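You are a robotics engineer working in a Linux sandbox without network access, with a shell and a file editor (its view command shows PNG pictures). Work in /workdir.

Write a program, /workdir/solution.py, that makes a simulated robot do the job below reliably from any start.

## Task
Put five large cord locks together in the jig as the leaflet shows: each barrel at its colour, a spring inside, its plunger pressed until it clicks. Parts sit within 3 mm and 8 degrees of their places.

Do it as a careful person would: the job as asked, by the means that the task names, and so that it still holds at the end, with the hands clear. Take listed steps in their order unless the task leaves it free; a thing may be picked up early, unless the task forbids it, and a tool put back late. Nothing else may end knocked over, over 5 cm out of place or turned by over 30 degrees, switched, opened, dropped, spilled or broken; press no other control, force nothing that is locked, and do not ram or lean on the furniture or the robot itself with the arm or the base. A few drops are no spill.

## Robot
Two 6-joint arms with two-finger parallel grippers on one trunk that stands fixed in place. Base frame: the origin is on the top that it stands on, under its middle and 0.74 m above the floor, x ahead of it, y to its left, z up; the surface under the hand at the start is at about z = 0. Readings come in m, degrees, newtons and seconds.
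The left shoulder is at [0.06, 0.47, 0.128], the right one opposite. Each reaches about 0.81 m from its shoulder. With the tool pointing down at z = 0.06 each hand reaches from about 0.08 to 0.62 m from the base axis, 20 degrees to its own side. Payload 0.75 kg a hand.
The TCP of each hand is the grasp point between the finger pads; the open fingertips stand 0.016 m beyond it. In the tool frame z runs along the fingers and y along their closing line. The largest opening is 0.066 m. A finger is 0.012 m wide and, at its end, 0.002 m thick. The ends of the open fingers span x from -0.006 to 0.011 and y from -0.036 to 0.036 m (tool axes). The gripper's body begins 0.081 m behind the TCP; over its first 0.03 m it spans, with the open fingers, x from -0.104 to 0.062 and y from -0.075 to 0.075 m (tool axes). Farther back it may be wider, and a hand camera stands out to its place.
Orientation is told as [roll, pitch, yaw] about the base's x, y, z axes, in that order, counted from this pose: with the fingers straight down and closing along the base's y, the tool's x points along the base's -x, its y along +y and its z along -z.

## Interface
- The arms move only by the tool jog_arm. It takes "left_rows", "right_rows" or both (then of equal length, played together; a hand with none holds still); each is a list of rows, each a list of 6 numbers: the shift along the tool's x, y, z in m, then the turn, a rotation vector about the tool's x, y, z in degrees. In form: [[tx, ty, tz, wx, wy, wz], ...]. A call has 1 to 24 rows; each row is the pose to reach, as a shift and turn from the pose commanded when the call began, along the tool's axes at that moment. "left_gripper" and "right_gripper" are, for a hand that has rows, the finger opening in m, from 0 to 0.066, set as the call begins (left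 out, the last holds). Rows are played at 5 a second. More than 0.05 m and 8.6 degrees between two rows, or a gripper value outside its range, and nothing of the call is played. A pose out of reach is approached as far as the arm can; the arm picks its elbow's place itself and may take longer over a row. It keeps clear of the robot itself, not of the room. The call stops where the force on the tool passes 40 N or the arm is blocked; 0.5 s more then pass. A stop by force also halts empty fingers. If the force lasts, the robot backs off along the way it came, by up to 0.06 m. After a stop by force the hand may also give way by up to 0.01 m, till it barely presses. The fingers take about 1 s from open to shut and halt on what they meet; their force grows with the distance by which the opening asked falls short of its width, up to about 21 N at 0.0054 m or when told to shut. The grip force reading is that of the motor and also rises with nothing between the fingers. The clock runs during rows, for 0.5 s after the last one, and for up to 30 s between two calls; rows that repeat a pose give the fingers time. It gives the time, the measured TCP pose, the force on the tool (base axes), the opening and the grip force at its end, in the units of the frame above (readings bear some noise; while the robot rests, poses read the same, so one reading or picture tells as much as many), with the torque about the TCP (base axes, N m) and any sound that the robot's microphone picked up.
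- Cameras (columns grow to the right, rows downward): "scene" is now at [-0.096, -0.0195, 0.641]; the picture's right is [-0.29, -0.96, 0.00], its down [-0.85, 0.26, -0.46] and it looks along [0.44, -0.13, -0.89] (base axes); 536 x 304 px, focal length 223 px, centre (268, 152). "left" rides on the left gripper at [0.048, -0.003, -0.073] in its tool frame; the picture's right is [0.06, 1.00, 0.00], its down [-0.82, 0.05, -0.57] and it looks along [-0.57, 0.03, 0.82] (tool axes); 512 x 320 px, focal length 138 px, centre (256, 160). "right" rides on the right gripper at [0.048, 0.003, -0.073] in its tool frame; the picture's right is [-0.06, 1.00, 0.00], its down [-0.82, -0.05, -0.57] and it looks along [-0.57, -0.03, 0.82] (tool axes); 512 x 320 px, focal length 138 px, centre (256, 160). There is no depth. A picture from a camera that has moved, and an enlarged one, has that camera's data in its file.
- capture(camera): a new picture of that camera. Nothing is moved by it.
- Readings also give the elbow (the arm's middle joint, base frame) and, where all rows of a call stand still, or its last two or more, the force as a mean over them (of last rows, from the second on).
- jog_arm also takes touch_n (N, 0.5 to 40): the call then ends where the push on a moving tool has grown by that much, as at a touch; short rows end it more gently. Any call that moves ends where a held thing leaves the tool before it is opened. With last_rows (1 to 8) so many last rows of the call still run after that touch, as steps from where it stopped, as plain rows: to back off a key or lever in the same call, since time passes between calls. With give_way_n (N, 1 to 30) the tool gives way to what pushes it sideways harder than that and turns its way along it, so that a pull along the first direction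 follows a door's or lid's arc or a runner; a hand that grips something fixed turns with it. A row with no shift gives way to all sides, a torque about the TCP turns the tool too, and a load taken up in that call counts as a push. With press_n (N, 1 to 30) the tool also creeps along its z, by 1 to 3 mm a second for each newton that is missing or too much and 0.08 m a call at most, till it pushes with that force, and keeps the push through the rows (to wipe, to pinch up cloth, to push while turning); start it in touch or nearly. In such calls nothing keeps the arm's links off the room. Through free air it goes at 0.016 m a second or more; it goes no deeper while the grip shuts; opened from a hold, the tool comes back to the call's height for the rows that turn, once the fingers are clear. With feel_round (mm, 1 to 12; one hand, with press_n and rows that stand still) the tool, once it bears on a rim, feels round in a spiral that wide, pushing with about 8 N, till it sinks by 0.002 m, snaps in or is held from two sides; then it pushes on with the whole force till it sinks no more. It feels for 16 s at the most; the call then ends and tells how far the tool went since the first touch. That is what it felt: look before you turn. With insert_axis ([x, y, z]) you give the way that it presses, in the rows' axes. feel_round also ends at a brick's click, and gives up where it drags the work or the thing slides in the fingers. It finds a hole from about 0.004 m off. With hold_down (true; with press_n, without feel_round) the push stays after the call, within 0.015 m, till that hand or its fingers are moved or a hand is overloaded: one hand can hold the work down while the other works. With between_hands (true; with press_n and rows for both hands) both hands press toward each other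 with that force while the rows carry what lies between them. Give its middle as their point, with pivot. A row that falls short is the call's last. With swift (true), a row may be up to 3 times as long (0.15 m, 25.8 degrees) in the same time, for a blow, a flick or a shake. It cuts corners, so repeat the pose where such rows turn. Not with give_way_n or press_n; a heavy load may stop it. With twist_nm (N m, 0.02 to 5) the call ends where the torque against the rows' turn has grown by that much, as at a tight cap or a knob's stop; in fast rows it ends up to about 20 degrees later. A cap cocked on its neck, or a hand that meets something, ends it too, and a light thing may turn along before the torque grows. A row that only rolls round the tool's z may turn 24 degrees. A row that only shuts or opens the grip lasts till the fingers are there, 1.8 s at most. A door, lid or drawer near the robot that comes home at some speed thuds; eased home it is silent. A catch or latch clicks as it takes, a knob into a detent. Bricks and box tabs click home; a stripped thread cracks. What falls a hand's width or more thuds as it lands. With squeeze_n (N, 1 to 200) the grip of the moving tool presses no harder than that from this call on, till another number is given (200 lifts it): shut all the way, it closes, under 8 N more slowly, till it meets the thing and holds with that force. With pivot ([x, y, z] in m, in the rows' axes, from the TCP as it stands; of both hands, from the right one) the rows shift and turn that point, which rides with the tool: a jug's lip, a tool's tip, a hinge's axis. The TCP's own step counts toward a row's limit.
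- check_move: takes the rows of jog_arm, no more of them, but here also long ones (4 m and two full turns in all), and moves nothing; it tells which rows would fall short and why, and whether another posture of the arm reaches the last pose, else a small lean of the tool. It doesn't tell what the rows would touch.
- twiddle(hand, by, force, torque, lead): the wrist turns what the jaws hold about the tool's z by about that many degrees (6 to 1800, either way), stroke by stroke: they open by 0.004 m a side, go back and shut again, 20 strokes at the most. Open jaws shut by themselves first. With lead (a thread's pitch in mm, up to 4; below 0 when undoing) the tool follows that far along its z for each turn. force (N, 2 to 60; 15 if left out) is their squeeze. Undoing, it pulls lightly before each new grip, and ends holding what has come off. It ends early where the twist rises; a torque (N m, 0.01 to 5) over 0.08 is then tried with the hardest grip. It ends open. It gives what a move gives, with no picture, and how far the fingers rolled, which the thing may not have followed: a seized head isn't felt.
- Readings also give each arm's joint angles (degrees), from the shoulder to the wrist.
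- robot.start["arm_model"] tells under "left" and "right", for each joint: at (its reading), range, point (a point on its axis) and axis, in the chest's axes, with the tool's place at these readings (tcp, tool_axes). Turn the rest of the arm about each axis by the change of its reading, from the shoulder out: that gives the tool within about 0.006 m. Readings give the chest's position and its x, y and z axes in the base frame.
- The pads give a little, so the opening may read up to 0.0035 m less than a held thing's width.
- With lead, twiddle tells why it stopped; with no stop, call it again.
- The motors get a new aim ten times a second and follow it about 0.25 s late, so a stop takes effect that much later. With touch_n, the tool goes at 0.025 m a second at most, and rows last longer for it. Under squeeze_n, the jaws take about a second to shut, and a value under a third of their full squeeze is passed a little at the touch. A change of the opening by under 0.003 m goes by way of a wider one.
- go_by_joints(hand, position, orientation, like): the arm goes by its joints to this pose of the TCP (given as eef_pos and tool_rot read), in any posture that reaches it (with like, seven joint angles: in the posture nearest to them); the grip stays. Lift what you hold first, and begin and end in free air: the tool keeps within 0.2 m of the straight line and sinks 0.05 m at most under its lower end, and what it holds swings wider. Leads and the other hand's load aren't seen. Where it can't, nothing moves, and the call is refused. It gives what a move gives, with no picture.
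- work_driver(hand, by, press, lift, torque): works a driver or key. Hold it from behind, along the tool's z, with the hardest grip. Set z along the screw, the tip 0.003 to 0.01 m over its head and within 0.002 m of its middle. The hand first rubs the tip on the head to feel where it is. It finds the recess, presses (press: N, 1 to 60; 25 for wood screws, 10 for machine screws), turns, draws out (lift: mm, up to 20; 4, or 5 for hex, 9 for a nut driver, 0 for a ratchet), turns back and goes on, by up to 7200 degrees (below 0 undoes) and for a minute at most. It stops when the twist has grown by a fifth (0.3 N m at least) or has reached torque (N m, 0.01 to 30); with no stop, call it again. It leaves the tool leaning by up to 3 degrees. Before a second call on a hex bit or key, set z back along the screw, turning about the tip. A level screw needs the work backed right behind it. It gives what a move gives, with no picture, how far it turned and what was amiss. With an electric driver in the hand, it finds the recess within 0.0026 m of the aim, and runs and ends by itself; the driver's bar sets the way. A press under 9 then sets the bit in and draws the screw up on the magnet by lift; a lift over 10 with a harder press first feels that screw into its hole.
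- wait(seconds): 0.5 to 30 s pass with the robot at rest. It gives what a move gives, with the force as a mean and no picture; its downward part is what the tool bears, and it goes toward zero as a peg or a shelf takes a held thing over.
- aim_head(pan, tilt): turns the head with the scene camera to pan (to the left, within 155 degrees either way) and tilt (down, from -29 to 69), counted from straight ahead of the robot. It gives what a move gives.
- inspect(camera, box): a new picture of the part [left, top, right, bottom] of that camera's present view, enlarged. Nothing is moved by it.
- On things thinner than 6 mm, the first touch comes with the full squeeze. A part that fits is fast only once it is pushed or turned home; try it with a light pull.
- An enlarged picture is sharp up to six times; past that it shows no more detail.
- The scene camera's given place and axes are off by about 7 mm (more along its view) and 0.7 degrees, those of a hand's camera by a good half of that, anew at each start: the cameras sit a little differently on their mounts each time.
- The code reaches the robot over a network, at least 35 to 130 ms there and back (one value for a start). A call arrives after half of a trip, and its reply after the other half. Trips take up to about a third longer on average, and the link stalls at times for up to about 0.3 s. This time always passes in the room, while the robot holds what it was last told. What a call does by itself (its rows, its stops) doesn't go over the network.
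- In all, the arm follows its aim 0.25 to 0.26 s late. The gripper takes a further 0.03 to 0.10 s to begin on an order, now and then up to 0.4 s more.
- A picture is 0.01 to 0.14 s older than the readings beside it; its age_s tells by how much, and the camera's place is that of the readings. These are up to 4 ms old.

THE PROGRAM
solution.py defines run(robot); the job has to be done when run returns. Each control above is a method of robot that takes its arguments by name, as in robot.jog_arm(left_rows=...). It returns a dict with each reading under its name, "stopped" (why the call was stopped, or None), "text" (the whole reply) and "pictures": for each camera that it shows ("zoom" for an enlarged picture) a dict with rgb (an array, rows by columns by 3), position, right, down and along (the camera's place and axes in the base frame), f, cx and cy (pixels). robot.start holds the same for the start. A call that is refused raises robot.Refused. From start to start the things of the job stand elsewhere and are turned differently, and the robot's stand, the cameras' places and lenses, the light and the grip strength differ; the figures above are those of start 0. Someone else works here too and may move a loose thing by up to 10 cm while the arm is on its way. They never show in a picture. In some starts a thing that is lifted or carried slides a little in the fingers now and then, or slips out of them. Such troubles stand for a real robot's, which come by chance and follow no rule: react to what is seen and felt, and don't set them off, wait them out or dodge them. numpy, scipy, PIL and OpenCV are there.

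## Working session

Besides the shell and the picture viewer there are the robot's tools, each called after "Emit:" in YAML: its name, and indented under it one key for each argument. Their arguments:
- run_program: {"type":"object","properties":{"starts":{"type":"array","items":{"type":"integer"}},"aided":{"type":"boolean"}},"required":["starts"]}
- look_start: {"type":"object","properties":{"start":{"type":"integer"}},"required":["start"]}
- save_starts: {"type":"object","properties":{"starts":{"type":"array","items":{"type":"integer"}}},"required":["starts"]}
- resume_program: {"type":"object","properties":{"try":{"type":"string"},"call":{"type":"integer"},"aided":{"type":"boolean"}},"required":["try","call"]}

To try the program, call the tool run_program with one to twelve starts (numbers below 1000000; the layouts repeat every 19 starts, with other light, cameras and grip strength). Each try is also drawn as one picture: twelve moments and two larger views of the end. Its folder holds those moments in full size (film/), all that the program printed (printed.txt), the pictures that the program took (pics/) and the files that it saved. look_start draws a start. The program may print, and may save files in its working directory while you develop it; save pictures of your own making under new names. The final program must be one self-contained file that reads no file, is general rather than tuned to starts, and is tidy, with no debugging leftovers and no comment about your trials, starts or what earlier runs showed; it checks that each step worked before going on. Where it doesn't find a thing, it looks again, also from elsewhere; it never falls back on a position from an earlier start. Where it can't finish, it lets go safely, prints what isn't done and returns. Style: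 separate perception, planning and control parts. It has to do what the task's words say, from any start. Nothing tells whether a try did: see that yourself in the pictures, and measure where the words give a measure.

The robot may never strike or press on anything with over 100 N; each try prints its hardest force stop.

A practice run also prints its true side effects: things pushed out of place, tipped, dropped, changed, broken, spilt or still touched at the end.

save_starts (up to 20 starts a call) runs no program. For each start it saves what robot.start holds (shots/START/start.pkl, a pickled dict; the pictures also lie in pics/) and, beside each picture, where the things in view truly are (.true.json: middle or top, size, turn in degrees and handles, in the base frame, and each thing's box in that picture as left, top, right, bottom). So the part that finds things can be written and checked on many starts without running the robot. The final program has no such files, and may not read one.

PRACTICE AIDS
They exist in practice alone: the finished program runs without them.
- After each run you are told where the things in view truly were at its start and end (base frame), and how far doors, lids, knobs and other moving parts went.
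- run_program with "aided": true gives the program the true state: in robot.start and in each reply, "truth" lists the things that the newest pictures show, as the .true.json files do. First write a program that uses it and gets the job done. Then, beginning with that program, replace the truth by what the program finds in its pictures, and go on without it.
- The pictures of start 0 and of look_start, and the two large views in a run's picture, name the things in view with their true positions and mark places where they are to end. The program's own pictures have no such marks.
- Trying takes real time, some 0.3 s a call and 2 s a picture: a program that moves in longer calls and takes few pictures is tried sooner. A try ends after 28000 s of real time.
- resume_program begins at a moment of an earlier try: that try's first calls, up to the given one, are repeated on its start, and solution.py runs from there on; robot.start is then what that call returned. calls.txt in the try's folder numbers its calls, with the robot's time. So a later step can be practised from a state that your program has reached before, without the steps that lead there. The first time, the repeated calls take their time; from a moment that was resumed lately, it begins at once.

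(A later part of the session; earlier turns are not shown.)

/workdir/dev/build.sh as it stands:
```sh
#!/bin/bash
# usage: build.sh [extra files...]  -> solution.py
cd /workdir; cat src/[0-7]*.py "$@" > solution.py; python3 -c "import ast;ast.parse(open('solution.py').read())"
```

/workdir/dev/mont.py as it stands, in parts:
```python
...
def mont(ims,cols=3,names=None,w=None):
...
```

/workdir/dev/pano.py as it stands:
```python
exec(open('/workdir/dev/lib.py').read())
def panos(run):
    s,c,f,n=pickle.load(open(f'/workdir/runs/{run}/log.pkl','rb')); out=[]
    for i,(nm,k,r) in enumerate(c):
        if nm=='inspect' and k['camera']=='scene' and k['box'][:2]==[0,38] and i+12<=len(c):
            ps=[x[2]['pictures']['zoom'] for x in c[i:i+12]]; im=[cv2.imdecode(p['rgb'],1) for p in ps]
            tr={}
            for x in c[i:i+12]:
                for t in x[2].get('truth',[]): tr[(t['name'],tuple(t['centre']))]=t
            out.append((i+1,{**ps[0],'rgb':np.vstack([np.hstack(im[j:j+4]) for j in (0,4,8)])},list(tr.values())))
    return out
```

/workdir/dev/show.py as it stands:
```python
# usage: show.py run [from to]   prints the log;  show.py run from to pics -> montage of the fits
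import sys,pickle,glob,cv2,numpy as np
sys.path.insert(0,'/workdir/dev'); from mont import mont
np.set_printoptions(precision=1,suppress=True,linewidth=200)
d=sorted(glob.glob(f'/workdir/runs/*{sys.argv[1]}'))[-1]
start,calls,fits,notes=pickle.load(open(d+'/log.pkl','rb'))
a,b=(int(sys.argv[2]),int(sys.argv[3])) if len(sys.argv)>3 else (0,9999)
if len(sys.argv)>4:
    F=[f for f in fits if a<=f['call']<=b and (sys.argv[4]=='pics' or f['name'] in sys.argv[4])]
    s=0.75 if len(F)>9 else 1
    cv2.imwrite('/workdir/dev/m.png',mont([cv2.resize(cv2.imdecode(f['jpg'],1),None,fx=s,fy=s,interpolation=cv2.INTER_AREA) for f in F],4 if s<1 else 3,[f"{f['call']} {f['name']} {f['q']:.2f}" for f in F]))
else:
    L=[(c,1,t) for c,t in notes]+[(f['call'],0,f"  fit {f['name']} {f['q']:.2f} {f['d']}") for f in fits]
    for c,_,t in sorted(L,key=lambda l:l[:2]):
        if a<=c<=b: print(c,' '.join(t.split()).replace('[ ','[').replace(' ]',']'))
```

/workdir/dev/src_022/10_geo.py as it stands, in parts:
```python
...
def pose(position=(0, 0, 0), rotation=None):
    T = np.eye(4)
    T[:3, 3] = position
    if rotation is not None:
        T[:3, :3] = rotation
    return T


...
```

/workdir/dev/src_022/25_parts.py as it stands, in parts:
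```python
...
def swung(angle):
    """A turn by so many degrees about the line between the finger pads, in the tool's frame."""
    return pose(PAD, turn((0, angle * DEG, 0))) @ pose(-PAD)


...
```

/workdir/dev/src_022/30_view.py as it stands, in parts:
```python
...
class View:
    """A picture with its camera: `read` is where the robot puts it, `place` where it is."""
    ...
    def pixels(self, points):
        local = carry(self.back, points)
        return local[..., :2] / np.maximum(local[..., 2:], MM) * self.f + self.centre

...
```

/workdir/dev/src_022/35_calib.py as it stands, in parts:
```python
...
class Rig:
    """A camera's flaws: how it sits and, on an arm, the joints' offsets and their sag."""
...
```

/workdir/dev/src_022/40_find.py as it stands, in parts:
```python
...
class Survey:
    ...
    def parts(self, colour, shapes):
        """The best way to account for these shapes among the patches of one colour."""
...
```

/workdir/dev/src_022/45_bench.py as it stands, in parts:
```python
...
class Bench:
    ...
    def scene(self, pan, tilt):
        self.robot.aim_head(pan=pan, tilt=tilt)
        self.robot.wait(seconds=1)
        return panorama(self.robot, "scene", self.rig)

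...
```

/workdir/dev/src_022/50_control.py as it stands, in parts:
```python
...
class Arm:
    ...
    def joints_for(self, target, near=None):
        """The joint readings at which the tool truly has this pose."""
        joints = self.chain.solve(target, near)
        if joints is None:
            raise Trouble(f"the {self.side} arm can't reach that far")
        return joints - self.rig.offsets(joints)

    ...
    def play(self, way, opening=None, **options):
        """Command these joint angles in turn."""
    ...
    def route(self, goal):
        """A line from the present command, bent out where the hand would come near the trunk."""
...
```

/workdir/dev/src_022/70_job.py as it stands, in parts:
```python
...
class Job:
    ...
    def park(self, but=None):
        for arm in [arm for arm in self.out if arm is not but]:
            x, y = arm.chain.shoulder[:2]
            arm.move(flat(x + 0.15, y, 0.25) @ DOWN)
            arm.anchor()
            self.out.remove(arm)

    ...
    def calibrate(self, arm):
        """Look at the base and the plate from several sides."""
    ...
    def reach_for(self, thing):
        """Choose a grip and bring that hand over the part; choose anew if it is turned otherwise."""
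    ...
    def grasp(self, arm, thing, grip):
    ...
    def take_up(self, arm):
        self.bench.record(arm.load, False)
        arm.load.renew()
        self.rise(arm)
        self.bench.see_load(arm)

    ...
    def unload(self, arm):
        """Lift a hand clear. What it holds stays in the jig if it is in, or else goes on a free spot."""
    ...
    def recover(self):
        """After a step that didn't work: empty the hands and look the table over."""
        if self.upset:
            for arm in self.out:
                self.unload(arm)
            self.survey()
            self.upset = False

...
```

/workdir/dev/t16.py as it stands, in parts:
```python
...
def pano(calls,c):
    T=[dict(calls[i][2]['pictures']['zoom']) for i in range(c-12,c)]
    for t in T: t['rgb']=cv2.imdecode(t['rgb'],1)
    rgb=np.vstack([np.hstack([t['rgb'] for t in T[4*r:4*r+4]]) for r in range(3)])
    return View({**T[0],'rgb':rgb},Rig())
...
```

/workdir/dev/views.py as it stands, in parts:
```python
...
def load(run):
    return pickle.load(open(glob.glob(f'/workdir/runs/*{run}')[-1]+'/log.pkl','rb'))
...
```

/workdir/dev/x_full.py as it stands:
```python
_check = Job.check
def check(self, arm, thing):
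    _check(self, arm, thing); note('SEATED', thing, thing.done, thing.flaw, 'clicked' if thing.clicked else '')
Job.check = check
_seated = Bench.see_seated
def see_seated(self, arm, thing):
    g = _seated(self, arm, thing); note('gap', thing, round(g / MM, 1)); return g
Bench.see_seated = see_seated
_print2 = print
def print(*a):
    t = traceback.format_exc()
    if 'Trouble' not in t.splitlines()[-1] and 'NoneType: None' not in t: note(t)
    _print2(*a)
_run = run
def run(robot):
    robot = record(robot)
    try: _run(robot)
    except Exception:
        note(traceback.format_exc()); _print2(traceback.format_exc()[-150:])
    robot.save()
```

View /workdir/start0/pics/000_scene.png

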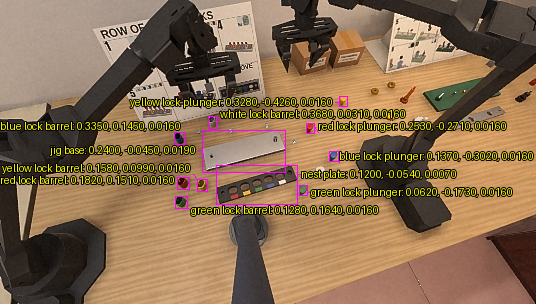

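```bash
cd /workdir; python3 dev/sum.py 022; python3 dev/show.py 022_start60 60 135 | cut -c1-170; echo; python3 dev/show.py 022_start61 60 175 | cut -c1-170
```

```text
022_start57 529 minq fing:0.96@45 base:0.59@48 nest:0.63@64 jig:0.58@422 barr:0.68@215 spri:0.47@364 plun:0.56@501
    [('snap', 5)] [] Fmax 16
    140 WIGGLE 0.003 [ 0.5 0.3 -5.3] F [-1.1 -0.7 0. ]
    338 SEATED spring for the blue lock False 1 
    529 All five locks are put together.
022_start58 970 minq fing:0.98@26 base:0.54@39 nest:0.72@62 jig:0.62@922 barr:0.68@229 spri:0.26@359 plun:0.3@903
    [('snap', 5)] [] Fmax 32
    469 SEATED red plunger False True 
    473 SEATED red plunger False True 
    584 SEATED green plunger False True 
    588 SEATED green plunger False True 
    597 SEATED green plunger False True 
    611 Again: the left arm fell short.
    639 Again: the green plunger isn't where it was.
    659 Again: the green plunger isn't where it was.
    724 Again: the green plunger isn't where it was.
    746 Again: the green plunger isn't where it was.
    768 Again: the green plunger isn't where it was.
    834 Again: the green plunger isn't where it was.
    856 Again: the green plunger isn't where it was.
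    970 Not done: green plunger.
022_start59 568 minq fing:0.97@26 base:0.57@47 nest:0.69@51 jig:0.62@384 barr:0.7@105 spri:0.49@381 plun:0.62@541
    [('snap', 5)] [] Fmax 17
    87 WIGGLE 0.003 [ -1.1 0.9 -11.8] F [ 5. -7.4 0.5]
    568 All five locks are put together.
022_start60 592 minq fing:0.97@44 base:0.61@47 nest:0.64@52 jig:0.62@298 barr:0.68@166 spri:0.52@304 plun:0.61@570
    [('snap', 5)] [] Fmax 20
    72 Again: stopped in row 9 (left hand): the held thing left the tool; the commanded pos
    407 red plunger right cost 4.0 lean 0 relay
    592 All five locks are put together.
022_start61 1077 minq fing:0.96@42 base:0.63@38 nest:0.3@112 jig:0.65@522 barr:0.04@304 spri:0.13@601 plun:0.31@982
    [('snap', 5)] [] Fmax 18
    73 Again: stopped in row 5 (right hand): the held thing left the tool; the commanded po
    93 Looking again: the nest plate isn't in sight.
    107 nest plate right cost 9.0 lean 0
    112 Again: the nest plate isn't where it was.
    130 nest plate right cost 9.0 lean 0
    159 WIGGLE 0.003 [0.7 1.8 0.2] F [-0.3 -2.1 11.7]
    161 WIGGLE 0.005 [-1.3 -1.1 -0.3] F [ 0.2 0.2 15.2]
    162 WIGGLE 0.004 [-0.5 -0.5 -0. ] F [-0.3 -1.1 16. ]
    170 WIGGLE 0.003 [ 0.6 1.3 -0.1] F [-1.5 -5.2 11.9]
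    172 WIGGLE 0.005 [-0.2 0.4 -0.1] F [ 0.2 1.4 17.9]
    173 WIGGLE 0.004 [ 0. 0.1 -0.1] F [ 0.6 2.7 16.7]
    182 WIGGLE 0.003 [1.2 2.3 0. ] F [ 0. 1.6 12.3]
    183 WIGGLE 0.005 [-0. -0.2 0. ] F [ 0.8 4.5 13.6]
    184 WIGGLE 0.004 [ 0.3 0.5 -0.1] F [ 1.1 4.4 14.1]
    194 WIGGLE 0.003 [0.2 1.1 0.1] F [-0.5 -0.3 11.3]
    196 WIGGLE 0.005 [-0.5 -1.7 -0.2] F [ 0.1 2.6 16.8]
    197 WIGGLE 0.004 [-0.1 -0.1 0. ] F [ 0.4 1.2 14.6]
    199 Again: the nest plate doesn't enter its place.
    304 Again: the red barrel isn't where it was.
    343 WIGGLE 0.003 [ 0.1 -0.2 -0.2] F [-1.3 1.1 11.8]
    345 WIGGLE 0.005 [-0.2 -0.1 -5.2] F [ 0.1 -1.1 6.1]
    738 SEATED red plunger False True 
    742 SEATED red plunger False True 
    893 SEATED green plunger False True 
    895 SEATED green plunger False True 
    908 SEATED green plunger False True 
    1077 All five locks are put together.
022_start62 24 minq 
    [] [] Fmax 6
    24                        ~~~~~~~~~~~~~~~~~~~~~~~~~~^~~~~~~~~~~
TypeError: unsupported operand type(s) for -: 'NoneType' and 'float'

    24 Not done: nest plate, the five locks.
    24                        ~~~~~~~~~~~~~~~~~~~~~~~~~~^~~~~~~~~~~
TypeError: unsupported operand type(s) for -: 'NoneType' and 'float'

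    24 patches])
                                 ~~~~~~~~~~~~~~~~~~~~~~~~~~^~~~~~~~~~~
Typ
022_start63 537 minq fing:0.95@26 base:0.54@39 nest:0.73@34 jig:0.58@76 barr:0.65@134 spri:0.53@365 plun:0.64@510
    [('snap', 5)] [] Fmax 19
    84 WIGGLE 0.003 [ -0.6 -0.7 -12.2] F [ 0.6 1.9 -0.9]
    88 WIGGLE 0.003 [-0.2 0. -1.4] F [-2.1 -3.8 3.5]
    537 All five locks are put together.
022_start64 756 minq fing:0.95@43 base:0.46@39 nest:0.68@62 jig:0.53@662 barr:0.6@286 spri:0.17@369 plun:0.41@684
    [('snap', 5)] [] Fmax 18
    173 WIGGLE 0.003 [-0.3 1.8 -7.6] F [ 2.4 -1.1 0.7]
    252 WIGGLE 0.003 [-0.5 0.7 -9.2] F [ 3.2 -2.8 0.8]
    302 WIGGLE 0.003 [-0.4 1.7 -9.7] F [ 3.8 -4.7 1.3]
    447 red plunger left cost 4.8 lean 30
    476 SEATED red plunger False True 
    478 SEATED red plunger False True 
    532 yellow plunger right cost 4.2 lean 0 relay
    608 SEATED green plunger False True 
    610 SEATED green plunger False True 
    623 SEATED green plunger False True 
    756 All five locks are put together.
022_start65 964 minq fing:0.93@26 base:0.64@47 nest:0.6@31 jig:0.58@350 barr:0.03@183 spri:0.19@482 plun:0.61@945
    [('snap', 5)] [] Fmax 18
    183 Again: the yellow barrel isn't where it was.
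    412 WIGGLE 0.003 [ -0.4 1.6 -12. ] F [ 5.6 -9.9 6. ]
    570 SEATED spring for the white lock False 1 
    573 SEATED spring for the white lock False 1 
    637 SEATED red plunger False True 
    641 SEATED red plunger False True 
    790 SEATED green plunger False True 
    792 SEATED green plunger False True 
    805 SEATED green plunger False True 
    964 All five locks are put together.
022_start66 823 minq fing:0.89@44 base:0.45@52 nest:0.63@57 jig:0.55@445 barr:0.67@199 spri:0.15@351 plun:0.4@752
    [('snap', 5)] [] Fmax 18
    445 red plunger right cost 4.0 lean 0 relay
    502 SEATED red plunger False True 
    504 SEATED red plunger False True 
    677 SEATED green plunger False True 
    681 SEATED green plunger False True 
    690 SEATED green plunger False True 
    823 All five locks are put together.
022_start67 594 minq fing:0.97@26 base:0.68@46 nest:0.62@64 jig:0.61@337 barr:0.03@121 spri:0.49@343 plun:0.74@574
    [('snap', 5)] [] Fmax 17
    121 Again: the yellow barrel isn't where it was.
    594 All five locks are put together.
022_start68 564 minq fing:0.96@26 base:0.64@46 nest:0.66@39 jig:0.57@75 barr:0.66@101 spri:0.47@294 plun:0.59@532
    [('snap', 5)] [] Fmax 18
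    138 WIGGLE 0.003 [ 0.4 0.9 -4.6] F [ 1.6 -2.9 0.5]
    147 green barrel left cost 3.2 lean 10
    320 SEATED spring for the green lock False 1 
    378 red plunger right cost 3.7 lean 30
    564 All five locks are put together.
60 land l [-1.1 0.2 -6.] [-0.1 -0.5 0.] q [58. 40. 54. 2. 87. 150.]
61 fit base 0.82 [-0.5 -0.2 0.3 0.3 0. 0.1]
63 land l [0.1 1. -3.2] [0.1 0.5 -0.1] q [77. 12. 98. 2. 70. -7.]
64 fit nest plate 0.77 [0.3 0.1 0. -0.2 -0.5 0.1]
65 land l [-0.7 -1.2 1.5] [-0.2 -0.3 0.3] q [78. 18. 104. 2. 59. -6.]
66 land l [-0. -0.5 1.] [-0.2 -0.1 0.] q [78. 18. 104. 2. 59. -6.]
67 fit nest plate 0.74 [-0.4 -0.2 -0.2 -0.1 0.2 -0.]
68 glide l [0. 0.9 0.1] [0. -0.1 0.1] F [0.6 -0.9 2.7] w 60.0
69 glide l [0. -0.6 -0.3] [0. 0.1 0.] F [0.1 -2. 2.8] w 60.0
70 glide l [-0. 0.8 -1.8] [0.1 0.4 0.] F [-0.7 3.6 1.8] w 60.0
72 PRINT Again: stopped in row 9 (left hand): the held thing left the tool; the commanded pose is now the measured one.
75 glide l [-0.2 2.6 3.5] [-0. 0.2 -0.1] F [0.9 -2.1 -3.3] w 59.6
92 PLAN nest plate left cost 0.0 lean 0 at [141.5 82.6]
93 land l [-1. 0.4 -2.7] [0. -0.3 -0.1] q [58. 39. 54. 2. 87. 149.]
94 fit jig 0.81 [-0.6 -0.3 0. 0.3 0. 0.3]
96 land l [-0.3 0.5 -1.2] [-0.2 0.3 -0.1] q [78. 11. 100. 2. 70. -6.]
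97 fit nest plate 0.76 [0.2 -0. 0.1 -0.3 -0.3 -0.]
98 land l [0.5 -0.2 0.1] [-0. 0.2 0.2] q [77. 17. 106. 2. 59. -6.]
99 fit nest plate 0.73 [-0.3 -0. -0. 0. 0.2 -0.]
100 glide l [-0.1 -0.7 0.2] [0. 0.1 -0.1] F [-0.1 -1.4 3.4] w 59.6
101 glide l [0.3 -0. 0.5] [0. -0. 0.] F [0.6 -1.4 3.] w 59.6
102 glide l [-0.4 -0.1 0.3] [0. -0.1 0.] F [0.6 -1.2 3.] w 59.6
104 glide l [-0.9 2.8 1.1] [0.1 1. -0.] F [0.5 -3.6 -5.1] w 46.8
105 fit nest plate 0.86 [0.1 -0.3 0.4 0.1 0.9 0.]
105 held [4. 0.1 11.9] [1.2 0.1]
107 land l [-1.2 0.1 -3.3] [0.1 -0.6 0.1] q [60. 24. 80. 2. 76. 152.]
108 fit nest plate 0.81 [-0.1 0. -0. -0.1 0. -0.1]
108 held [3.9 0.1 12.] [1.2 -0.]
109 fit jig 0.65 [-0.1 0.5 -0.1 -0.1 -0.2 0.2]
110 land l [-1.9 0.8 -3.9] [-0.2 -0.7 -0.3] q [55. 29. 72. 3. 79. 147.]
111 fit nest plate 0.82 [0. -0. 0.1 -0.1 -0. 0.1]
111 held [3.9 0.1 11.9] [1.2 -0.1]
112 land l [0.8 -0.3 -1.] [0. 0.1 0.5] q [54. 31. 76. 3. 72. 146.]
113 land l [-0.2 0.1 -0.] [-0.1 -0.1 -0.1] q [55. 31. 77. 3. 72. 146.]
114 fit nest plate 0.81 [0. 0. -0.1 0.1 -0. -0.1]
114 held [3.9 0.1 11.9] [1.2 0.]
115 glide l [0. -0.4 0.9] [0.1 0.2 0.] F [0.5 -1. 1.3] w 46.8
116 glide l [0.6 0.4 -0.5] [-0.3 -0.2 -0.1] F [-0.2 -0.3 1.7] w 46.8
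117 glide l [0.3 -0. 0.3] [0.1 0. 0.] F [1. -1.6 1.] w 46.8
118 glide l [-0. -0.1 0.4] [-0.1 0. -0.1] F [0.6 -1.1 2.1] w 46.8
119 glide l [0.3 0. -0.3] [-0. -0. 0.1] F [0.7 -1.1 2.] w 46.8
120 glide l [-0.4 0.4 1.] [0.1 0.1 -0.1] F [-0.1 -0.5 3.2] w 46.8
121 glide l [0.1 -0. 0.8] [0. 0. 0.] F [-0.8 1.3 4.2] w 46.8
122 glide l [-0.1 -0.2 0.3] [0. 0.1 0.] F [-0.9 1. 6.5] w 46.8
123 glide l [-0. -0. 0.1] [0. 0. 0.] F [-1.8 2.9 2.6] w 46.8
125 glide l [-1.4 2.1 -1.7] [-0.6 -1. -0.1] F [0.3 -0.7 -3.9] w 59.6
126 fit jig 0.87 [0.7 0.4 -0. -0.3 0.1 0.]
126 fit jig 0.86 [-0.6 -0.1 0.4 0.2 -0.4 0.]
126 gap nest plate 1.3
126 SEATED nest plate True False
126 PLAN red barrel left cost 0.0 lean 0 at [516.7 357.3]
127 land l [-1. -1.3 -1.8] [0.1 -0.2 -0.2] q [13. 24. 81. 2. 76. 148.]
128 fit barrel 0.82 [0. 1.4 0.2 0. 0.4 0.3]
129 land l [0.2 1. -0.7] [-0.2 -0.2 0.1] q [13. 27. 86. 3. 68. 148.]
130 land l [0. -0.2 0.4] [-0. -0.1 0.1] q [13. 26. 86. 3. 68. 148.]
131 fit barrel 0.77 [0.2 -0.1 0.5 -0.1 -0.1 -0.1]
132 glide l [0.1 0.7 -0.9] [-0. 0. 0.1] F [1.8 -0.7 2.9] w 32.8
133 glide l [0.2 0.2 -0.8] [-0. -0.1 0.] F [0.3 -0.3 3.1] w 32.8
134 glide l [0.4 0.8 0.4] [-0. 0.1 0.] F [1.4 -0.7 2.9] w 32.8

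60 land r [0.6 -0.1 -1.2] [0. 0.2 -0.1] q [79. 16. 109. -1. 56. 3.]
61 fit nest plate 0.78 [0.1 -0. 0.2 -0.1 0.1 0.1]
62 glide r [0.1 -0. -0.] [0. 0. 0.] F [0.1 1. 2.1] w 60.0
63 glide r [-0.1 -0.4 -0.8] [0. 0.1 0.] F [0.5 0.8 2.6] w 60.0
64 glide r [0.1 -0.2 0.4] [0. -0.1 0.] F [-1.3 0.7 3.2] w 60.0
66 glide r [-1. -2.9 0.6] [0.1 0.6 -0.] F [-0.1 1.4 -6.] w 46.7
67 fit nest plate 0.87 [-0.4 0.9 -0.1 0. 0.7 0.]
67 held [2.3 -0. 12.4] [1. -0.2]
68 land r [-1.5 -1.8 -4.3] [0.1 0.7 0.] q [74. 21. 86. -2. 75. -14.]
69 fit nest plate 0.87 [-0. -0. -0. 0. 0. -0.]
69 held [2.3 0. 12.4] [1.1 -0.1]
70 fit jig 0.70 [-0.7 0.8 0.5 -0.1 -0.2 0.1]
71 land r [-1.9 -1.7 -5.4] [-0.3 1. -0.1] q [68. 24. 80. -2. 77. -20.]
72 fit nest plate 0.88 [-0. 0. 0.1 0.1 -0.1 0.]
72 held [2.2 0. 12.4] [1. -0.]
73 PRINT Again: stopped in row 5 (right hand): the held thing left the tool; the commanded pose is now the measured one.
76 glide r [-0.2 0.2 8.9] [0.1 -0.3 -0.] F [0.1 1.5 -4.5] w 59.6
93 PRINT Looking again: the nest plate isn't in sight.
107 PLAN nest plate right cost 9.0 lean 0 at [264.1 -39.2]
109 land r [-0.1 -1.6 -4.9] [0. -0.6 -0.1] q [70. 31. 69. -1. 80. 162.]
110 fit jig 0.76 [0.8 0.7 -1. 0.1 -0.3 -0.]
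111 land r [0.3 -0.9 -1.] [0. -0.2 -0.] q [65. 26. 78. -1. 76. 160.]
112 fit nest plate 0.30 [11.6 -18.5 14. -0.6 -0.6 -2.7]
112 PRINT Again: the nest plate isn't where it was.
114 glide r [-1. -1.4 3.7] [0.3 -0.7 -0.] F [2.8 5.9 -2.4] w 59.6
130 PLAN nest plate right cost 9.0 lean 0 at [222.1 -51.4]
132 land r [-0.8 -1.6 -4.4] [-0.1 -0.8 0.1] q [70. 31. 69. -1. 80. 162.]
133 fit jig 0.76 [0.2 -0.3 -0.9 0.1 -0.3 -0.]
135 land r [-0.6 -0.9 -5.1] [-0.1 0.5 0.] q [70. 22. 85. -1. 74. -18.]
136 fit nest plate 0.48 [6. -15.9 18.7 -0. 0.3 0.]
137 land r [-1.5 -0.4 1.5] [0.2 -0.1 0.] q [68. 27. 86. -1. 67. -20.]
138 land r [1. 0.9 1.] [0.1 0.2 -0.1] q [68. 27. 85. -1. 68. -20.]
139 land r [-0.8 -0.8 2.2] [0.1 -0.3 -0.1] q [68. 27. 86. -1. 67. -20.]
140 land r [-0.5 -0.1 0.8] [-0. -0.1 -0.1] q [68. 27. 86. -1. 67. -20.]
141 fit nest plate 0.44 [-0.2 -0.2 -0.1 -0.1 -0.2 0.1]
142 glide r [0.5 0.8 0.] [0. 0. 0.] F [-0.5 1.2 3.3] w 59.6
143 glide r [0. -0.1 -0.8] [0. 0. 0.] F [0.3 2. 3.7] w 59.6
144 glide r [1. -0.2 -0.2] [0. -0. 0.] F [-0.1 1.3 2.4] w 59.6
146 glide r [-1.2 -3.5 -2.1] [-0.4 1. -0.2] F [0.5 2. -5.7] w 46.7
147 fit nest plate 0.50 [-0.4 -0.8 0.1 -0.4 -0.3 0.]
147 held [4.1 0.1 11.7] [0.4 0.6]
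149 land r [0.2 -1.8 -5.4] [0.4 -1. -0.] q [62. 27. 76. -2. 77. 154.]
150 fit nest plate 0.54 [0.1 -0. 0. -0. 0.1 -0.1]
150 held [4. 0.1 11.7] [0.3 0.6]
151 fit jig 0.79 [0.3 -0.4 0.5 0. -0.1 0.2]
152 land r [0.5 0.2 -5.5] [0.1 -0.7 0.1] q [68. 23. 83. -2. 75. 160.]
153 fit nest plate 0.50 [0.2 -0.1 -0.1 -0.3 0. -0.]
153 held [3.8 0.1 11.8] [0.3 0.9]
154 land r [-0.8 -0.7 1.1] [0. -0.1 -0.] q [68. 24. 88. -2. 68. 160.]
155 land r [0.6 -0.7 0.3] [-0. 0.3 -0.1] q [68. 25. 88. -2. 66. 160.]
156 fit nest plate 0.52 [-0. -0. -0. -0.1 -0. 0.]
156 held [3.8 0.1 11.8] [0.4 1.]
157 glide r [0.3 0.4 2.9] [-0. 0.1 0.] F [-0.6 -0.6 11.4] w 46.7
158 glide r [0.1 0.2 4.3] [-0. 0.2 0.] F [-0.5 -2.4 15.2] w 46.7
159 WIGGLE 0.003 [0.7 1.8 0.2] F [-0.3 -2.1 11.7]
160 glide r [1.5 1.7 3.] [-0.2 0.9 -0.] F [0.5 -0.5 10.9] w 46.7
161 WIGGLE 0.005 [-1.3 -1.1 -0.3] F [0.2 0.2 15.2]
162 WIGGLE 0.004 [-0.5 -0.5 -0.] F [-0.3 -1.1 16.]
163 glide r [-0.2 -1.9 -0.1] [0.5 -0.9 -0.1] F [-0.1 2.2 -6.2] w 46.7
164 fit nest plate 0.49 [0. 0. 0.4 -0.2 1.3 0.]
164 held [3.7 0.1 11.5] [-0.9 1.2]
165 land r [-0.5 -0.7 0.7] [-0.1 0.2 -0.] q [68. 25. 87. -3. 68. 161.]
166 land r [-0.4 -0.3 0.6] [0.2 -0.1 -0.] q [68. 26. 87. -2. 68. 161.]
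167 fit nest plate 0.51 [-0.2 -0.1 0.1 -0.3 0. 0.1]
167 held [3.8 0. 11.3] [-0.9 1.5]
168 glide r [0.2 0.4 3.] [-0. 0.3 0.] F [1.7 3.3 10.7] w 46.7
169 glide r [0.1 0.2 4.6] [-0.1 0.2 -0.1] F [-1.7 -1.8 17.1] w 46.7
170 WIGGLE 0.003 [0.6 1.3 -0.1] F [-1.5 -5.2 11.9]
171 glide r [0.4 2. 3.] [-0.3 0.5 -0.1] F [0.4 -0.6 15.7] w 46.7
172 WIGGLE 0.005 [-0.2 0.4 -0.1] F [0.2 1.4 17.9]
173 WIGGLE 0.004 [0. 0.1 -0.1] F [0.6 2.7 16.7]
174 glide r [-0.9 -1.8 -2.] [0.4 -1. 0.1] F [1.4 5.1 -4.] w 46.7
175 fit nest plate 0.48 [-0.4 0. 0.1 -0.3 1. -0.1]
175 held [4.1 0.1 11.2] [-1.9 1.9]
```

```bash
cd /workdir; cat > dev/t17.py <<'E'
import json,glob,numpy as np
for s in range(19):
    T={}
    for f in glob.glob(f'/workdir/shots/{s}/pics/*.true.json'):
        for t in json.load(open(f))['things']: T.setdefault(t['name']+str(t['centre']),t)
    b=[t for t in T.values() if t['name']=='jig base'][0]; p=[t for t in T.values() if t['name']=='nest plate'][0]
    near=sorted((np.hypot(*(np.array(t['centre'][:2])-(np.array(p['centre'][:2])+b['centre'][:2])/2)),t['name']) for t in T.values() if t not in (b,p))[:1]
    print(s,b['centre'],b.get('turn'),p['centre'],p.get('turn'),[(round(d,3),n) for d,n in near])
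print(p)
E
python3 dev/t17.py; cat runs/022_start61/calls.txt | sed -n 73,74p | cut -c1-400
```

```text
0 [0.24, -0.045, 0.019] None [0.12, -0.054, 0.007] None [(np.float64(0.146), 'large coil spring')]
1 [0.34, 0.005, 0.019] None [0.156, -0.019, 0.007] None [(np.float64(0.148), 'yellow lock barrel')]
2 [0.34, 0.005, 0.019] None [0.161, -0.042, 0.007] None [(np.float64(0.188), 'yellow lock barrel')]
3 [0.34, 0.055, 0.019] None [0.138, 0.077, 0.007] None [(np.float64(0.118), 'green lock plunger')]
4 [0.24, -0.045, 0.019] None [0.137, -0.099, 0.007] None [(np.float64(0.152), 'yellow lock barrel')]
5 [0.34, 0.055, 0.019] None [0.148, 0.063, 0.007] None [(np.float64(0.089), 'yellow lock barrel')]
6 [0.34, -0.045, 0.019] None [0.101, -0.119, 0.007] None [(np.float64(0.164), 'green lock plunger')]
7 [0.34, 0.155, 0.019] None [0.093, 0.182, 0.007] None [(np.float64(0.125), 'green lock barrel')]
8 [0.29, -0.045, 0.019] None [0.121, -0.04, 0.007] None [(np.float64(0.114), 'green lock plunger')]
9 [0.29, 0.105, 0.019] None [0.139, 0.122, 0.007] None [(np.float64(0.156), 'large coil spring')]
10 [0.33, 0.053, 0.019] None [0.169, -0.004, 0.007] None [(np.float64(0.162), 'yellow lock barrel')]
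11 [0.34, 0.055, 0.019] None [0.191, 0.016, 0.007] None [(np.float64(0.158), 'large coil spring')]
12 [0.34, 0.255, 0.019] None [0.122, 0.173, 0.007] None [(np.float64(0.031), 'green lock plunger')]
13 [0.34, 0.055, 0.019] None [0.211, 0.049, 0.007] None [(np.float64(0.15), 'large coil spring')]
14 [0.267, 0.048, 0.019] None [0.174, 0.055, 0.007] None [(np.float64(0.145), 'large coil spring')]
15 [0.29, 0.005, 0.019] None [0.164, -0.014, 0.007] None [(np.float64(0.138), 'large coil spring')]
16 [0.34, -0.045, 0.019] None [0.114, -0.081, 0.007] None [(np.float64(0.025), 'green lock plunger')]
17 [0.34, 0.055, 0.019] None [0.17, 0.066, 0.007] None [(np.float64(0.161), 'white lock barrel')]
18 [0.34, -0.045, 0.019] None [0.232, -0.148, 0.007] None [(np.float64(0.121), 'large coil spring')]
{'name': 'nest plate', 'centre': [0.232, -0.148, 0.007], 'size': [0.234, 0.047, 0.014], 'yaw': -100.0, 'tilt': 0, 'foot_top_z': [0.0, 0.014], 'box': [278, 166, 356, 195]}
73 126.8 s jog_arm
74 128.4 s wait
```

```bash
cd /workdir; sed -i "s/\.get('turn')/.get('yaw')/g; s/,\[(round(d,3),n) for d,n in near\]//" dev/t17.py; python3 dev/t17.py; python3 - <<'E'
import pickle
for r in ('022_start60','022_start61'):
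    s,c,F,n=pickle.load(open(f'/workdir/runs/{r}/log.pkl','rb'))
    for i in range(70,76):
        x=c[i][2]
        if x.get('stopped') or x.get('heard'): print(r,i+1,x['text'][:300],x.get('heard'),x['left_grip_width'],x['right_grip_width'])
    for i in range(76,110):
        for t in c[i][2].get('truth',[]):
            if t['name'] in('nest plate',): print(i+1,t); break
        else: continue
        break
E
```

```text
0 [0.24, -0.045, 0.019] -90.0 [0.12, -0.054, 0.007] -89.0
1 [0.34, 0.005, 0.019] -90.0 [0.156, -0.019, 0.007] -94.0
2 [0.34, 0.005, 0.019] -90.0 [0.161, -0.042, 0.007] -72.0
3 [0.34, 0.055, 0.019] -90.0 [0.138, 0.077, 0.007] 94.0
4 [0.24, -0.045, 0.019] -90.0 [0.137, -0.099, 0.007] -102.0
5 [0.34, 0.055, 0.019] -90.0 [0.148, 0.063, 0.007] -86.0
6 [0.34, -0.045, 0.019] -90.0 [0.101, -0.119, 0.007] 96.0
7 [0.34, 0.155, 0.019] -90.0 [0.093, 0.182, 0.007] -84.0
8 [0.29, -0.045, 0.019] -90.0 [0.121, -0.04, 0.007] -72.0
9 [0.29, 0.105, 0.019] -90.0 [0.139, 0.122, 0.007] 62.0
10 [0.33, 0.053, 0.019] 83.0 [0.169, -0.004, 0.007] 51.0
11 [0.34, 0.055, 0.019] -90.0 [0.191, 0.016, 0.007] -56.0
12 [0.34, 0.255, 0.019] -90.0 [0.122, 0.173, 0.007] -128.0
13 [0.34, 0.055, 0.019] -90.0 [0.211, 0.049, 0.007] -87.0
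14 [0.267, 0.048, 0.019] -94.0 [0.174, 0.055, 0.007] -91.0
15 [0.29, 0.005, 0.019] -90.0 [0.164, -0.014, 0.007] 107.0
16 [0.34, -0.045, 0.019] -90.0 [0.114, -0.081, 0.007] 88.0
17 [0.34, 0.055, 0.019] -90.0 [0.17, 0.066, 0.007] -116.0
18 [0.34, -0.045, 0.019] -90.0 [0.232, -0.148, 0.007] -100.0
{'name': 'nest plate', 'centre': [0.232, -0.148, 0.007], 'size': [0.234, 0.047, 0.014], 'yaw': -100.0, 'tilt': 0, 'foot_top_z': [0.0, 0.014], 'box': [278, 166, 356, 195]}
022_start60 72 clock: 144.4
left_eef_pos: [0.1389, 0.0806, 0.0888]
left_tool_rot: [-2.1, 1.5, -83.0]
left_wrist_force: [-0.6, 0.2, 3.5]
left_moment: [0.16, -0.03, -0.07]
left_grip_width: 0.0
left_gripper_force: 22.6
left_joint angles: [77.6, 13.4, 0.0, 99.8, 2.1, 68.6, -6.3]
left_elbow: [0.0871, 0.346, 0.4061]
rig None 0.0 0.066
77 {'name': 'nest plate', 'centre': [0.137, 0.083, 0.007], 'size': [0.234, 0.047, 0.014], 'yaw': 94.0, 'tilt': 0, 'foot_top_z': [0.0, 0.014]}
022_start61 73 clock: 126.8
left_eef_pos: [0.209, 0.4716, 0.247]
left_tool_rot: [1.2, 0.8, -1.4]
left_wrist_force: [0.3, -1.4, -0.3]
left_moment: [0.01, 0.0, 0.04]
left_grip_width: 0.066
left_gripper_force: 0.0
left_joint angles: [1.0, -39.4, 0.0, 120.0, -1.2, 100.2, -0.7]
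left_elbow: [-0.084, 0.472, 0.3981]
right None 0.066 0.0
77 {'name': 'nest plate', 'centre': [0.237, -0.045, 0.025], 'size': [0.234, 0.047, 0.014], 'yaw': -90.0, 'tilt': 0, 'foot_top_z': [0.018, 0.032]}
```

```bash
cd /workdir; cat > dev/x_drop.py <<'E'
# experiment: drop every small part, to learn how they come to rest
def assemble(self):
    self.recover()
    for arm in self.arms: self.calibrate(arm)
    rng = np.random.default_rng(int(abs(self.robot.start['left_eef_pos'][0]) * 1e4))
    for thing in self.bench.parts[1:]:
        try:
            plan = self.reach_for(thing); arm = plan.arm
            self.grasp(arm, thing, plan.grip); self.take_up(arm)
            a = rng.uniform(0, 6.3); r = rng.choice([0.005, 0.03, 0.06])
            T = pose((r * np.cos(a), r * np.sin(a), 0)) @ arm.tool @ swung(rng.uniform(-8, 8))
            arm.load = None
            way = arm.route(arm.joints_for(T)); arm.play(way + way[-1:] * 3, 0.05)
        except Trouble as t:
            print('skip', t)
            for arm in self.out: self.unload(arm)
    self.park(); self.bench.scene(0, 60)
Job.assemble = assemble
E
dev/build.sh dev/rec.py dev/x_drop.py dev/x_full.py
```

```text
(no output)
```

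Emit:
run_program:
  starts: [0,1,8,13]
  aided: true

```text
start 0: the program ran to its end; ended at 514 s after 288 calls; force stops 0; side effects: none; picture: runs/023_start0/film.png
truly, at the start (base frame, m): jig base middle [0.24, -0.045, 0.019], turned -90.0 degrees; nest plate middle [0.12, -0.054, 0.007], turned -89.0 degrees; red lock barrel middle [0.182, 0.151, 0.016], turned 144.0 degrees; large coil spring middle [0.35, 0.082, 0.008], turned -84.0 degrees; yellow lock barrel middle [0.158, 0.099, 0.016], turned 151.0 degrees; large coil spring middle [0.323, -0.018, 0.008], turned -85.0 degrees; green lock barrel middle [0.128, 0.164, 0.016], turned -31.0 degrees; large coil spring middle [0.311, -0.14, 0.008], turned -177.0 degrees; blue lock barrel middle [0.335, 0.145, 0.016], turned 176.0 degrees; large coil spring middle [0.36, -0.12, 0.008], turned 12.0 degrees; white lock barrel middle [0.368, 0.031, 0.016], turned -17.0 degrees; large coil spring middle [0.225, -0.207, 0.008], turned -74.0 degrees; red lock plunger middle [0.253, -0.271, 0.016], turned -54.0 degrees; yellow lock plunger middle [0.328, -0.426, 0.016], turned -58.0 degrees; green lock plunger middle [0.062, -0.173, 0.016], turned -48.0 degrees; blue lock plunger middle [0.137, -0.302, 0.016], turned -51.0 degrees
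truly, at the end (base frame, m): jig base middle [0.24, -0.045, 0.019], turned -90.0 degrees; nest plate middle [0.12, -0.054, 0.007], turned -89.0 degrees; red lock barrel middle [0.181, 0.155, 0.016], turned 143.0 degrees; large coil spring middle [0.338, 0.089, 0.006], turned -123.0 degrees; yellow lock barrel middle [0.158, 0.101, 0.016], turned 151.0 degrees; large coil spring middle [0.284, -0.103, 0.008], turned 61.0 degrees; green lock barrel middle [0.126, 0.163, 0.016], turned -32.0 degrees; large coil spring middle [0.332, -0.186, 0.008], turned -127.0 degrees; blue lock barrel middle [0.378, 0.199, 0.016], turned -178.0 degrees; large coil spring middle [0.334, -0.155, 0.006], turned -20.0 degrees; white lock barrel middle [0.367, 0.034, 0.016], turned -17.0 degrees; large coil spring middle [0.208, -0.209, 0.006], turned -83.0 degrees; red lock plunger middle [0.253, -0.271, 0.016], turned -54.0 degrees; yellow lock plunger middle [0.323, -0.426, 0.016], turned -59.0 degrees; green lock plunger middle [0.058, -0.177, 0.016], turned -48.0 degrees; blue lock plunger middle [0.159, -0.259, 0.016], turned -50.0 degrees
skip the blue barrel isn't where it was
Not done: nest plate, red barrel, yellow barrel, green barrel, blue barrel, white barrel, spring for the red l

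start 1: the program ran to its end; ended at 482 s after 262 calls; force stops 0; side effects: none; picture: runs/023_start1/film.png
truly, at the start (base frame, m): jig base middle [0.34, 0.005, 0.019], turned -90.0 degrees; nest plate middle [0.156, -0.019, 0.007], turned -94.0 degrees; red lock barrel middle [0.261, 0.274, 0.016], turned -126.0 degrees; large coil spring middle [0.347, 0.175, 0.008], turned 13.0 degrees; yellow lock barrel middle [0.208, 0.136, 0.016], turned 124.0 degrees; green lock barrel middle [0.38, 0.314, 0.016], turned 140.0 degrees; large coil spring middle [0.461, -0.05, 0.008], turned 12.0 degrees; blue lock barrel middle [0.356, 0.213, 0.016], turned -160.0 degrees; large coil spring middle [0.422, 0.013, 0.008], turned -102.0 degrees; white lock barrel middle [0.442, 0.177, 0.016], turned 127.0 degrees; large coil spring middle [0.419, -0.074, 0.008], turned 141.0 degrees; red lock plunger middle [0.417, -0.227, 0.016], turned -150.0 degrees; yellow lock plunger middle [0.381, -0.273, 0.016], turned -41.0 degrees; green lock plunger middle [0.291, -0.255, 0.016], turned 162.0 degrees; blue lock plunger middle [0.275, -0.315, 0.016], turned 94.0 degrees; white lock plunger middle [0.409, -0.148, 0.016], turned -145.0 degrees
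truly, at the end (base frame, m): jig base middle [0.34, 0.005, 0.019], turned -90.0 degrees; nest plate middle [0.156, -0.019, 0.007], turned -94.0 degrees; red lock barrel middle [0.282, 0.26, 0.01], turned -126.0 degrees; yellow lock barrel middle [0.205, 0.14, 0.016], turned 124.0 degrees; green lock barrel middle [0.379, 0.315, 0.016], turned 140.0 degrees; blue lock barrel middle [0.371, 0.205, 0.01], turned -133.0 degrees; large coil spring middle [0.387, 0.06, 0.006], turned 120.0 degrees; white lock barrel middle [0.441, 0.18, 0.016], turned 126.0 degrees; large coil spring middle [0.388, -0.113, 0.008], turned 137.0 degrees; red lock plunger middle [0.414, -0.229, 0.016], turned -149.0 degrees; yellow lock plunger middle [0.363, -0.293, 0.009], turned -35.0 degrees; green lock plunger middle [0.288, -0.258, 0.016], turned 162.0 degrees; blue lock plunger middle [0.237, -0.277, 0.009], turned -17.0 degrees; white lock plunger middle [0.458, -0.226, 0.009], turned -146.0 degrees; idler gear middle [0.33, -0.515, 0.005], turned -90.0 degrees; large gear middle [0.27, -0.6, 0.018], turned -90.0 degrees
skip the fingers missed the spring for the green lock
Not done: nest plate, red barrel, yellow barrel, green barrel, blue barrel, white barrel, spring for the red l

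start 8: the program ran to its end; ended at 461 s after 256 calls; force stops 0; side effects: coil is still touched; picture: runs/023_start8/film.png
truly, at the start (base frame, m): jig base middle [0.29, -0.045, 0.019], turned -90.0 degrees; nest plate middle [0.121, -0.04, 0.007], turned -72.0 degrees; red lock barrel middle [0.309, 0.355, 0.016], turned -52.0 degrees; large coil spring middle [0.384, 0.083, 0.008], turned 13.0 degrees; yellow lock barrel middle [0.242, 0.247, 0.016], turned -160.0 degrees; large coil spring middle [0.377, 0.027, 0.008], turned 41.0 degrees; green lock barrel middle [0.106, 0.204, 0.016], turned 82.0 degrees; large coil spring middle [0.387, -0.117, 0.008], turned -75.0 degrees; blue lock barrel middle [0.411, 0.184, 0.016], turned -114.0 degrees; large coil spring middle [0.356, -0.011, 0.008], turned -159.0 degrees; white lock barrel middle [0.339, 0.184, 0.016], turned 149.0 degrees; large coil spring middle [0.372, -0.15, 0.008], turned 129.0 degrees; red lock plunger middle [0.343, -0.203, 0.016], turned -179.0 degrees; yellow lock plunger middle [0.127, -0.203, 0.016], turned -174.0 degrees; green lock plunger middle [0.214, -0.156, 0.016], turned 32.0 degrees; blue lock plunger middle [0.17, -0.241, 0.016], turned -89.0 degrees
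truly, at the end (base frame, m): jig base middle [0.29, -0.045, 0.019], turned -90.0 degrees; nest plate middle [0.121, -0.04, 0.007], turned -72.0 degrees; red lock barrel middle [0.309, 0.357, 0.016], turned -52.0 degrees; large coil spring middle [0.349, 0.143, 0.006], turned 32.0 degrees; yellow lock barrel middle [0.268, 0.159, 0.01], turned -166.0 degrees; large coil spring middle [0.199, 0.466, 0.233], turned 42.0 degrees; green lock barrel middle [0.085, 0.206, 0.01], turned 89.0 degrees; large coil spring middle [0.359, -0.12, 0.006], turned 152.0 degrees; blue lock barrel middle [0.41, 0.184, 0.016], turned -114.0 degrees; large coil spring middle [0.368, -0.106, 0.008], turned -164.0 degrees; white lock barrel middle [0.34, 0.187, 0.016], turned 149.0 degrees; large coil spring middle [0.458, -0.155, 0.006], turned 99.0 degrees; red lock plunger middle [0.341, -0.206, 0.016], turned -178.0 degrees; yellow lock plunger middle [0.05, -0.134, 0.009], turned -114.0 degrees; green lock plunger middle [0.213, -0.158, 0.016], turned 34.0 degrees; blue lock plunger middle [0.171, -0.243, 0.016], turned -88.0 degrees
skip the left arm can't reach that far
skip the spring for the green lock isn't where it was
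Not done: nest plate, red barrel, yellow barrel, green barrel, blue barrel, white barrel, spring for the red l

start 13: the program ran to its end; ended at 464 s after 265 calls; force stops 0; side effects: none; picture: runs/023_start13/film.png
truly, at the start (base frame, m): jig base middle [0.34, 0.055, 0.019], turned -90.0 degrees; nest plate middle [0.211, 0.049, 0.007], turned -87.0 degrees; red lock barrel middle [0.282, 0.313, 0.016], turned -100.0 degrees; large coil spring middle [0.453, 0.143, 0.008], turned -66.0 degrees; yellow lock barrel middle [0.172, 0.21, 0.016], turned -119.0 degrees; large coil spring middle [0.352, 0.206, 0.008], turned -26.0 degrees; green lock barrel middle [0.073, 0.161, 0.016], turned 101.0 degrees; large coil spring middle [0.411, 0.116, 0.008], turned -139.0 degrees; blue lock barrel middle [0.403, 0.247, 0.016], turned -102.0 degrees; white lock barrel middle [0.307, 0.265, 0.016], turned 3.0 degrees; red lock plunger middle [0.405, -0.133, 0.016], turned -51.0 degrees; yellow lock plunger middle [0.301, -0.183, 0.016], turned 10.0 degrees; green lock plunger middle [0.127, -0.024, 0.016], turned 74.0 degrees; blue lock plunger middle [0.103, -0.116, 0.016], turned -46.0 degrees; white lock plunger middle [0.295, -0.115, 0.016], turned 35.0 degrees; leaflet middle [0.611, 0.096, 0.133], turned -91.0 degrees
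truly, at the end (base frame, m): jig base middle [0.34, 0.055, 0.019], turned -90.0 degrees; nest plate middle [0.211, 0.049, 0.007], turned -87.0 degrees; red lock barrel middle [0.281, 0.314, 0.016], turned -100.0 degrees; large coil spring middle [0.506, 0.144, 0.006], turned -90.0 degrees; yellow lock barrel middle [0.172, 0.211, 0.016], turned -119.0 degrees; large coil spring middle [0.422, 0.228, 0.006], turned 126.0 degrees; green lock barrel middle [0.077, 0.163, 0.016], turned 102.0 degrees; large coil spring middle [0.384, 0.156, 0.008], turned -154.0 degrees; blue lock barrel middle [0.399, 0.249, 0.016], turned -101.0 degrees; white lock barrel middle [0.304, 0.265, 0.016], turned 2.0 degrees; red lock plunger middle [0.489, -0.005, 0.009], turned 166.0 degrees; yellow lock plunger middle [0.347, -0.276, 0.009], turned -64.0 degrees; green lock plunger middle [0.127, -0.022, 0.016], turned 75.0 degrees; blue lock plunger middle [0.08, -0.135, 0.009], turned -54.0 degrees; white lock plunger middle [0.293, -0.116, 0.016], turned 36.0 degrees; large gear middle [0.27, -0.55, 0.018], turned -90.0 degrees
Not done: nest plate, red barrel, yellow barrel, green barrel, blue barrel, white barrel, spring for the red l
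```

```bash
cd /workdir; cat > dev/t18.py <<'E'
exec(open('/workdir/dev/pano.py').read())
ims=[]
for s in (0,1,8,13):
    c,p,tr=panos(f'023_start{s}')[-1]; v=View(p,Rig())
    for t in tr:
        if ('lock' in t['name'] or 'spring' in t['name']) and t['tilt']>3:
            print(s,t['name'],t['centre'],t['yaw'],t['tilt'],t['foot_top_z'])
            u=v.pixels(np.array(t['centre'])).astype(int); im=cv2.copyMakeBorder(v.rgb[:,:,::-1],60,60,60,60,0)
            u=np.clip(u,0,v.size-1); ims.append(cv2.resize(im[u[1]+15:u[1]+105,u[0]+15:u[0]+105],None,fx=2,fy=2,interpolation=cv2.INTER_CUBIC))
cv2.imwrite('/workdir/dev/m.png',mont(ims,7,['']*len(ims)))
E
python3 dev/t18.py
```

```text
0 large coil spring [0.338, 0.089, 0.006] -123.0 90 [-0.002, 0.014]
0 large coil spring [0.284, -0.103, 0.008] 61.0 180 [0.0, 0.015]
0 large coil spring [0.332, -0.186, 0.008] -127.0 180 [0.0, 0.015]
0 large coil spring [0.334, -0.155, 0.006] -20.0 90 [-0.002, 0.014]
0 large coil spring [0.208, -0.209, 0.006] -83.0 90 [0.0, 0.013]
1 red lock barrel [0.282, 0.26, 0.01] -126.0 90 [-0.002, 0.022]
1 large coil spring [0.355, 0.17, 0.006] 56.0 90 [-0.002, 0.015]
1 large coil spring [0.459, -0.057, 0.006] -26.0 90 [-0.002, 0.014]
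1 blue lock barrel [0.371, 0.205, 0.01] -133.0 90 [-0.002, 0.022]
1 large coil spring [0.387, 0.06, 0.006] 120.0 90 [-0.002, 0.013]
1 yellow lock plunger [0.363, -0.293, 0.009] -35.0 83 [-0.004, 0.023]
1 blue lock plunger [0.237, -0.277, 0.009] -17.0 83 [-0.004, 0.023]
1 white lock plunger [0.458, -0.226, 0.009] -146.0 83 [-0.004, 0.023]
8 large coil spring [0.349, 0.143, 0.006] 32.0 90 [-0.002, 0.015]
8 yellow lock barrel [0.268, 0.159, 0.01] -166.0 90 [-0.002, 0.022]
8 large coil spring [0.199, 0.466, 0.233] 42.0 10 [0.224, 0.242]
8 green lock barrel [0.085, 0.206, 0.01] 89.0 90 [-0.002, 0.022]
8 large coil spring [0.359, -0.12, 0.006] 152.0 90 [-0.002, 0.014]
8 large coil spring [0.458, -0.155, 0.006] 99.0 90 [-0.001, 0.013]
8 yellow lock plunger [0.05, -0.134, 0.009] -114.0 83 [-0.004, 0.023]
13 large coil spring [0.506, 0.144, 0.006] -90.0 90 [-0.002, 0.015]
13 large coil spring [0.422, 0.228, 0.006] 126.0 90 [0.0, 0.012]
13 red lock plunger [0.489, -0.005, 0.009] 166.0 83 [-0.004, 0.023]
13 yellow lock plunger [0.347, -0.276, 0.009] -64.0 83 [-0.004, 0.023]
13 blue lock plunger [0.08, -0.135, 0.009] -54.0 83 [-0.004, 0.023]
13 large coil spring [0.419, 0.044, 0.006] 54.0 90 [-0.001, 0.013]
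```

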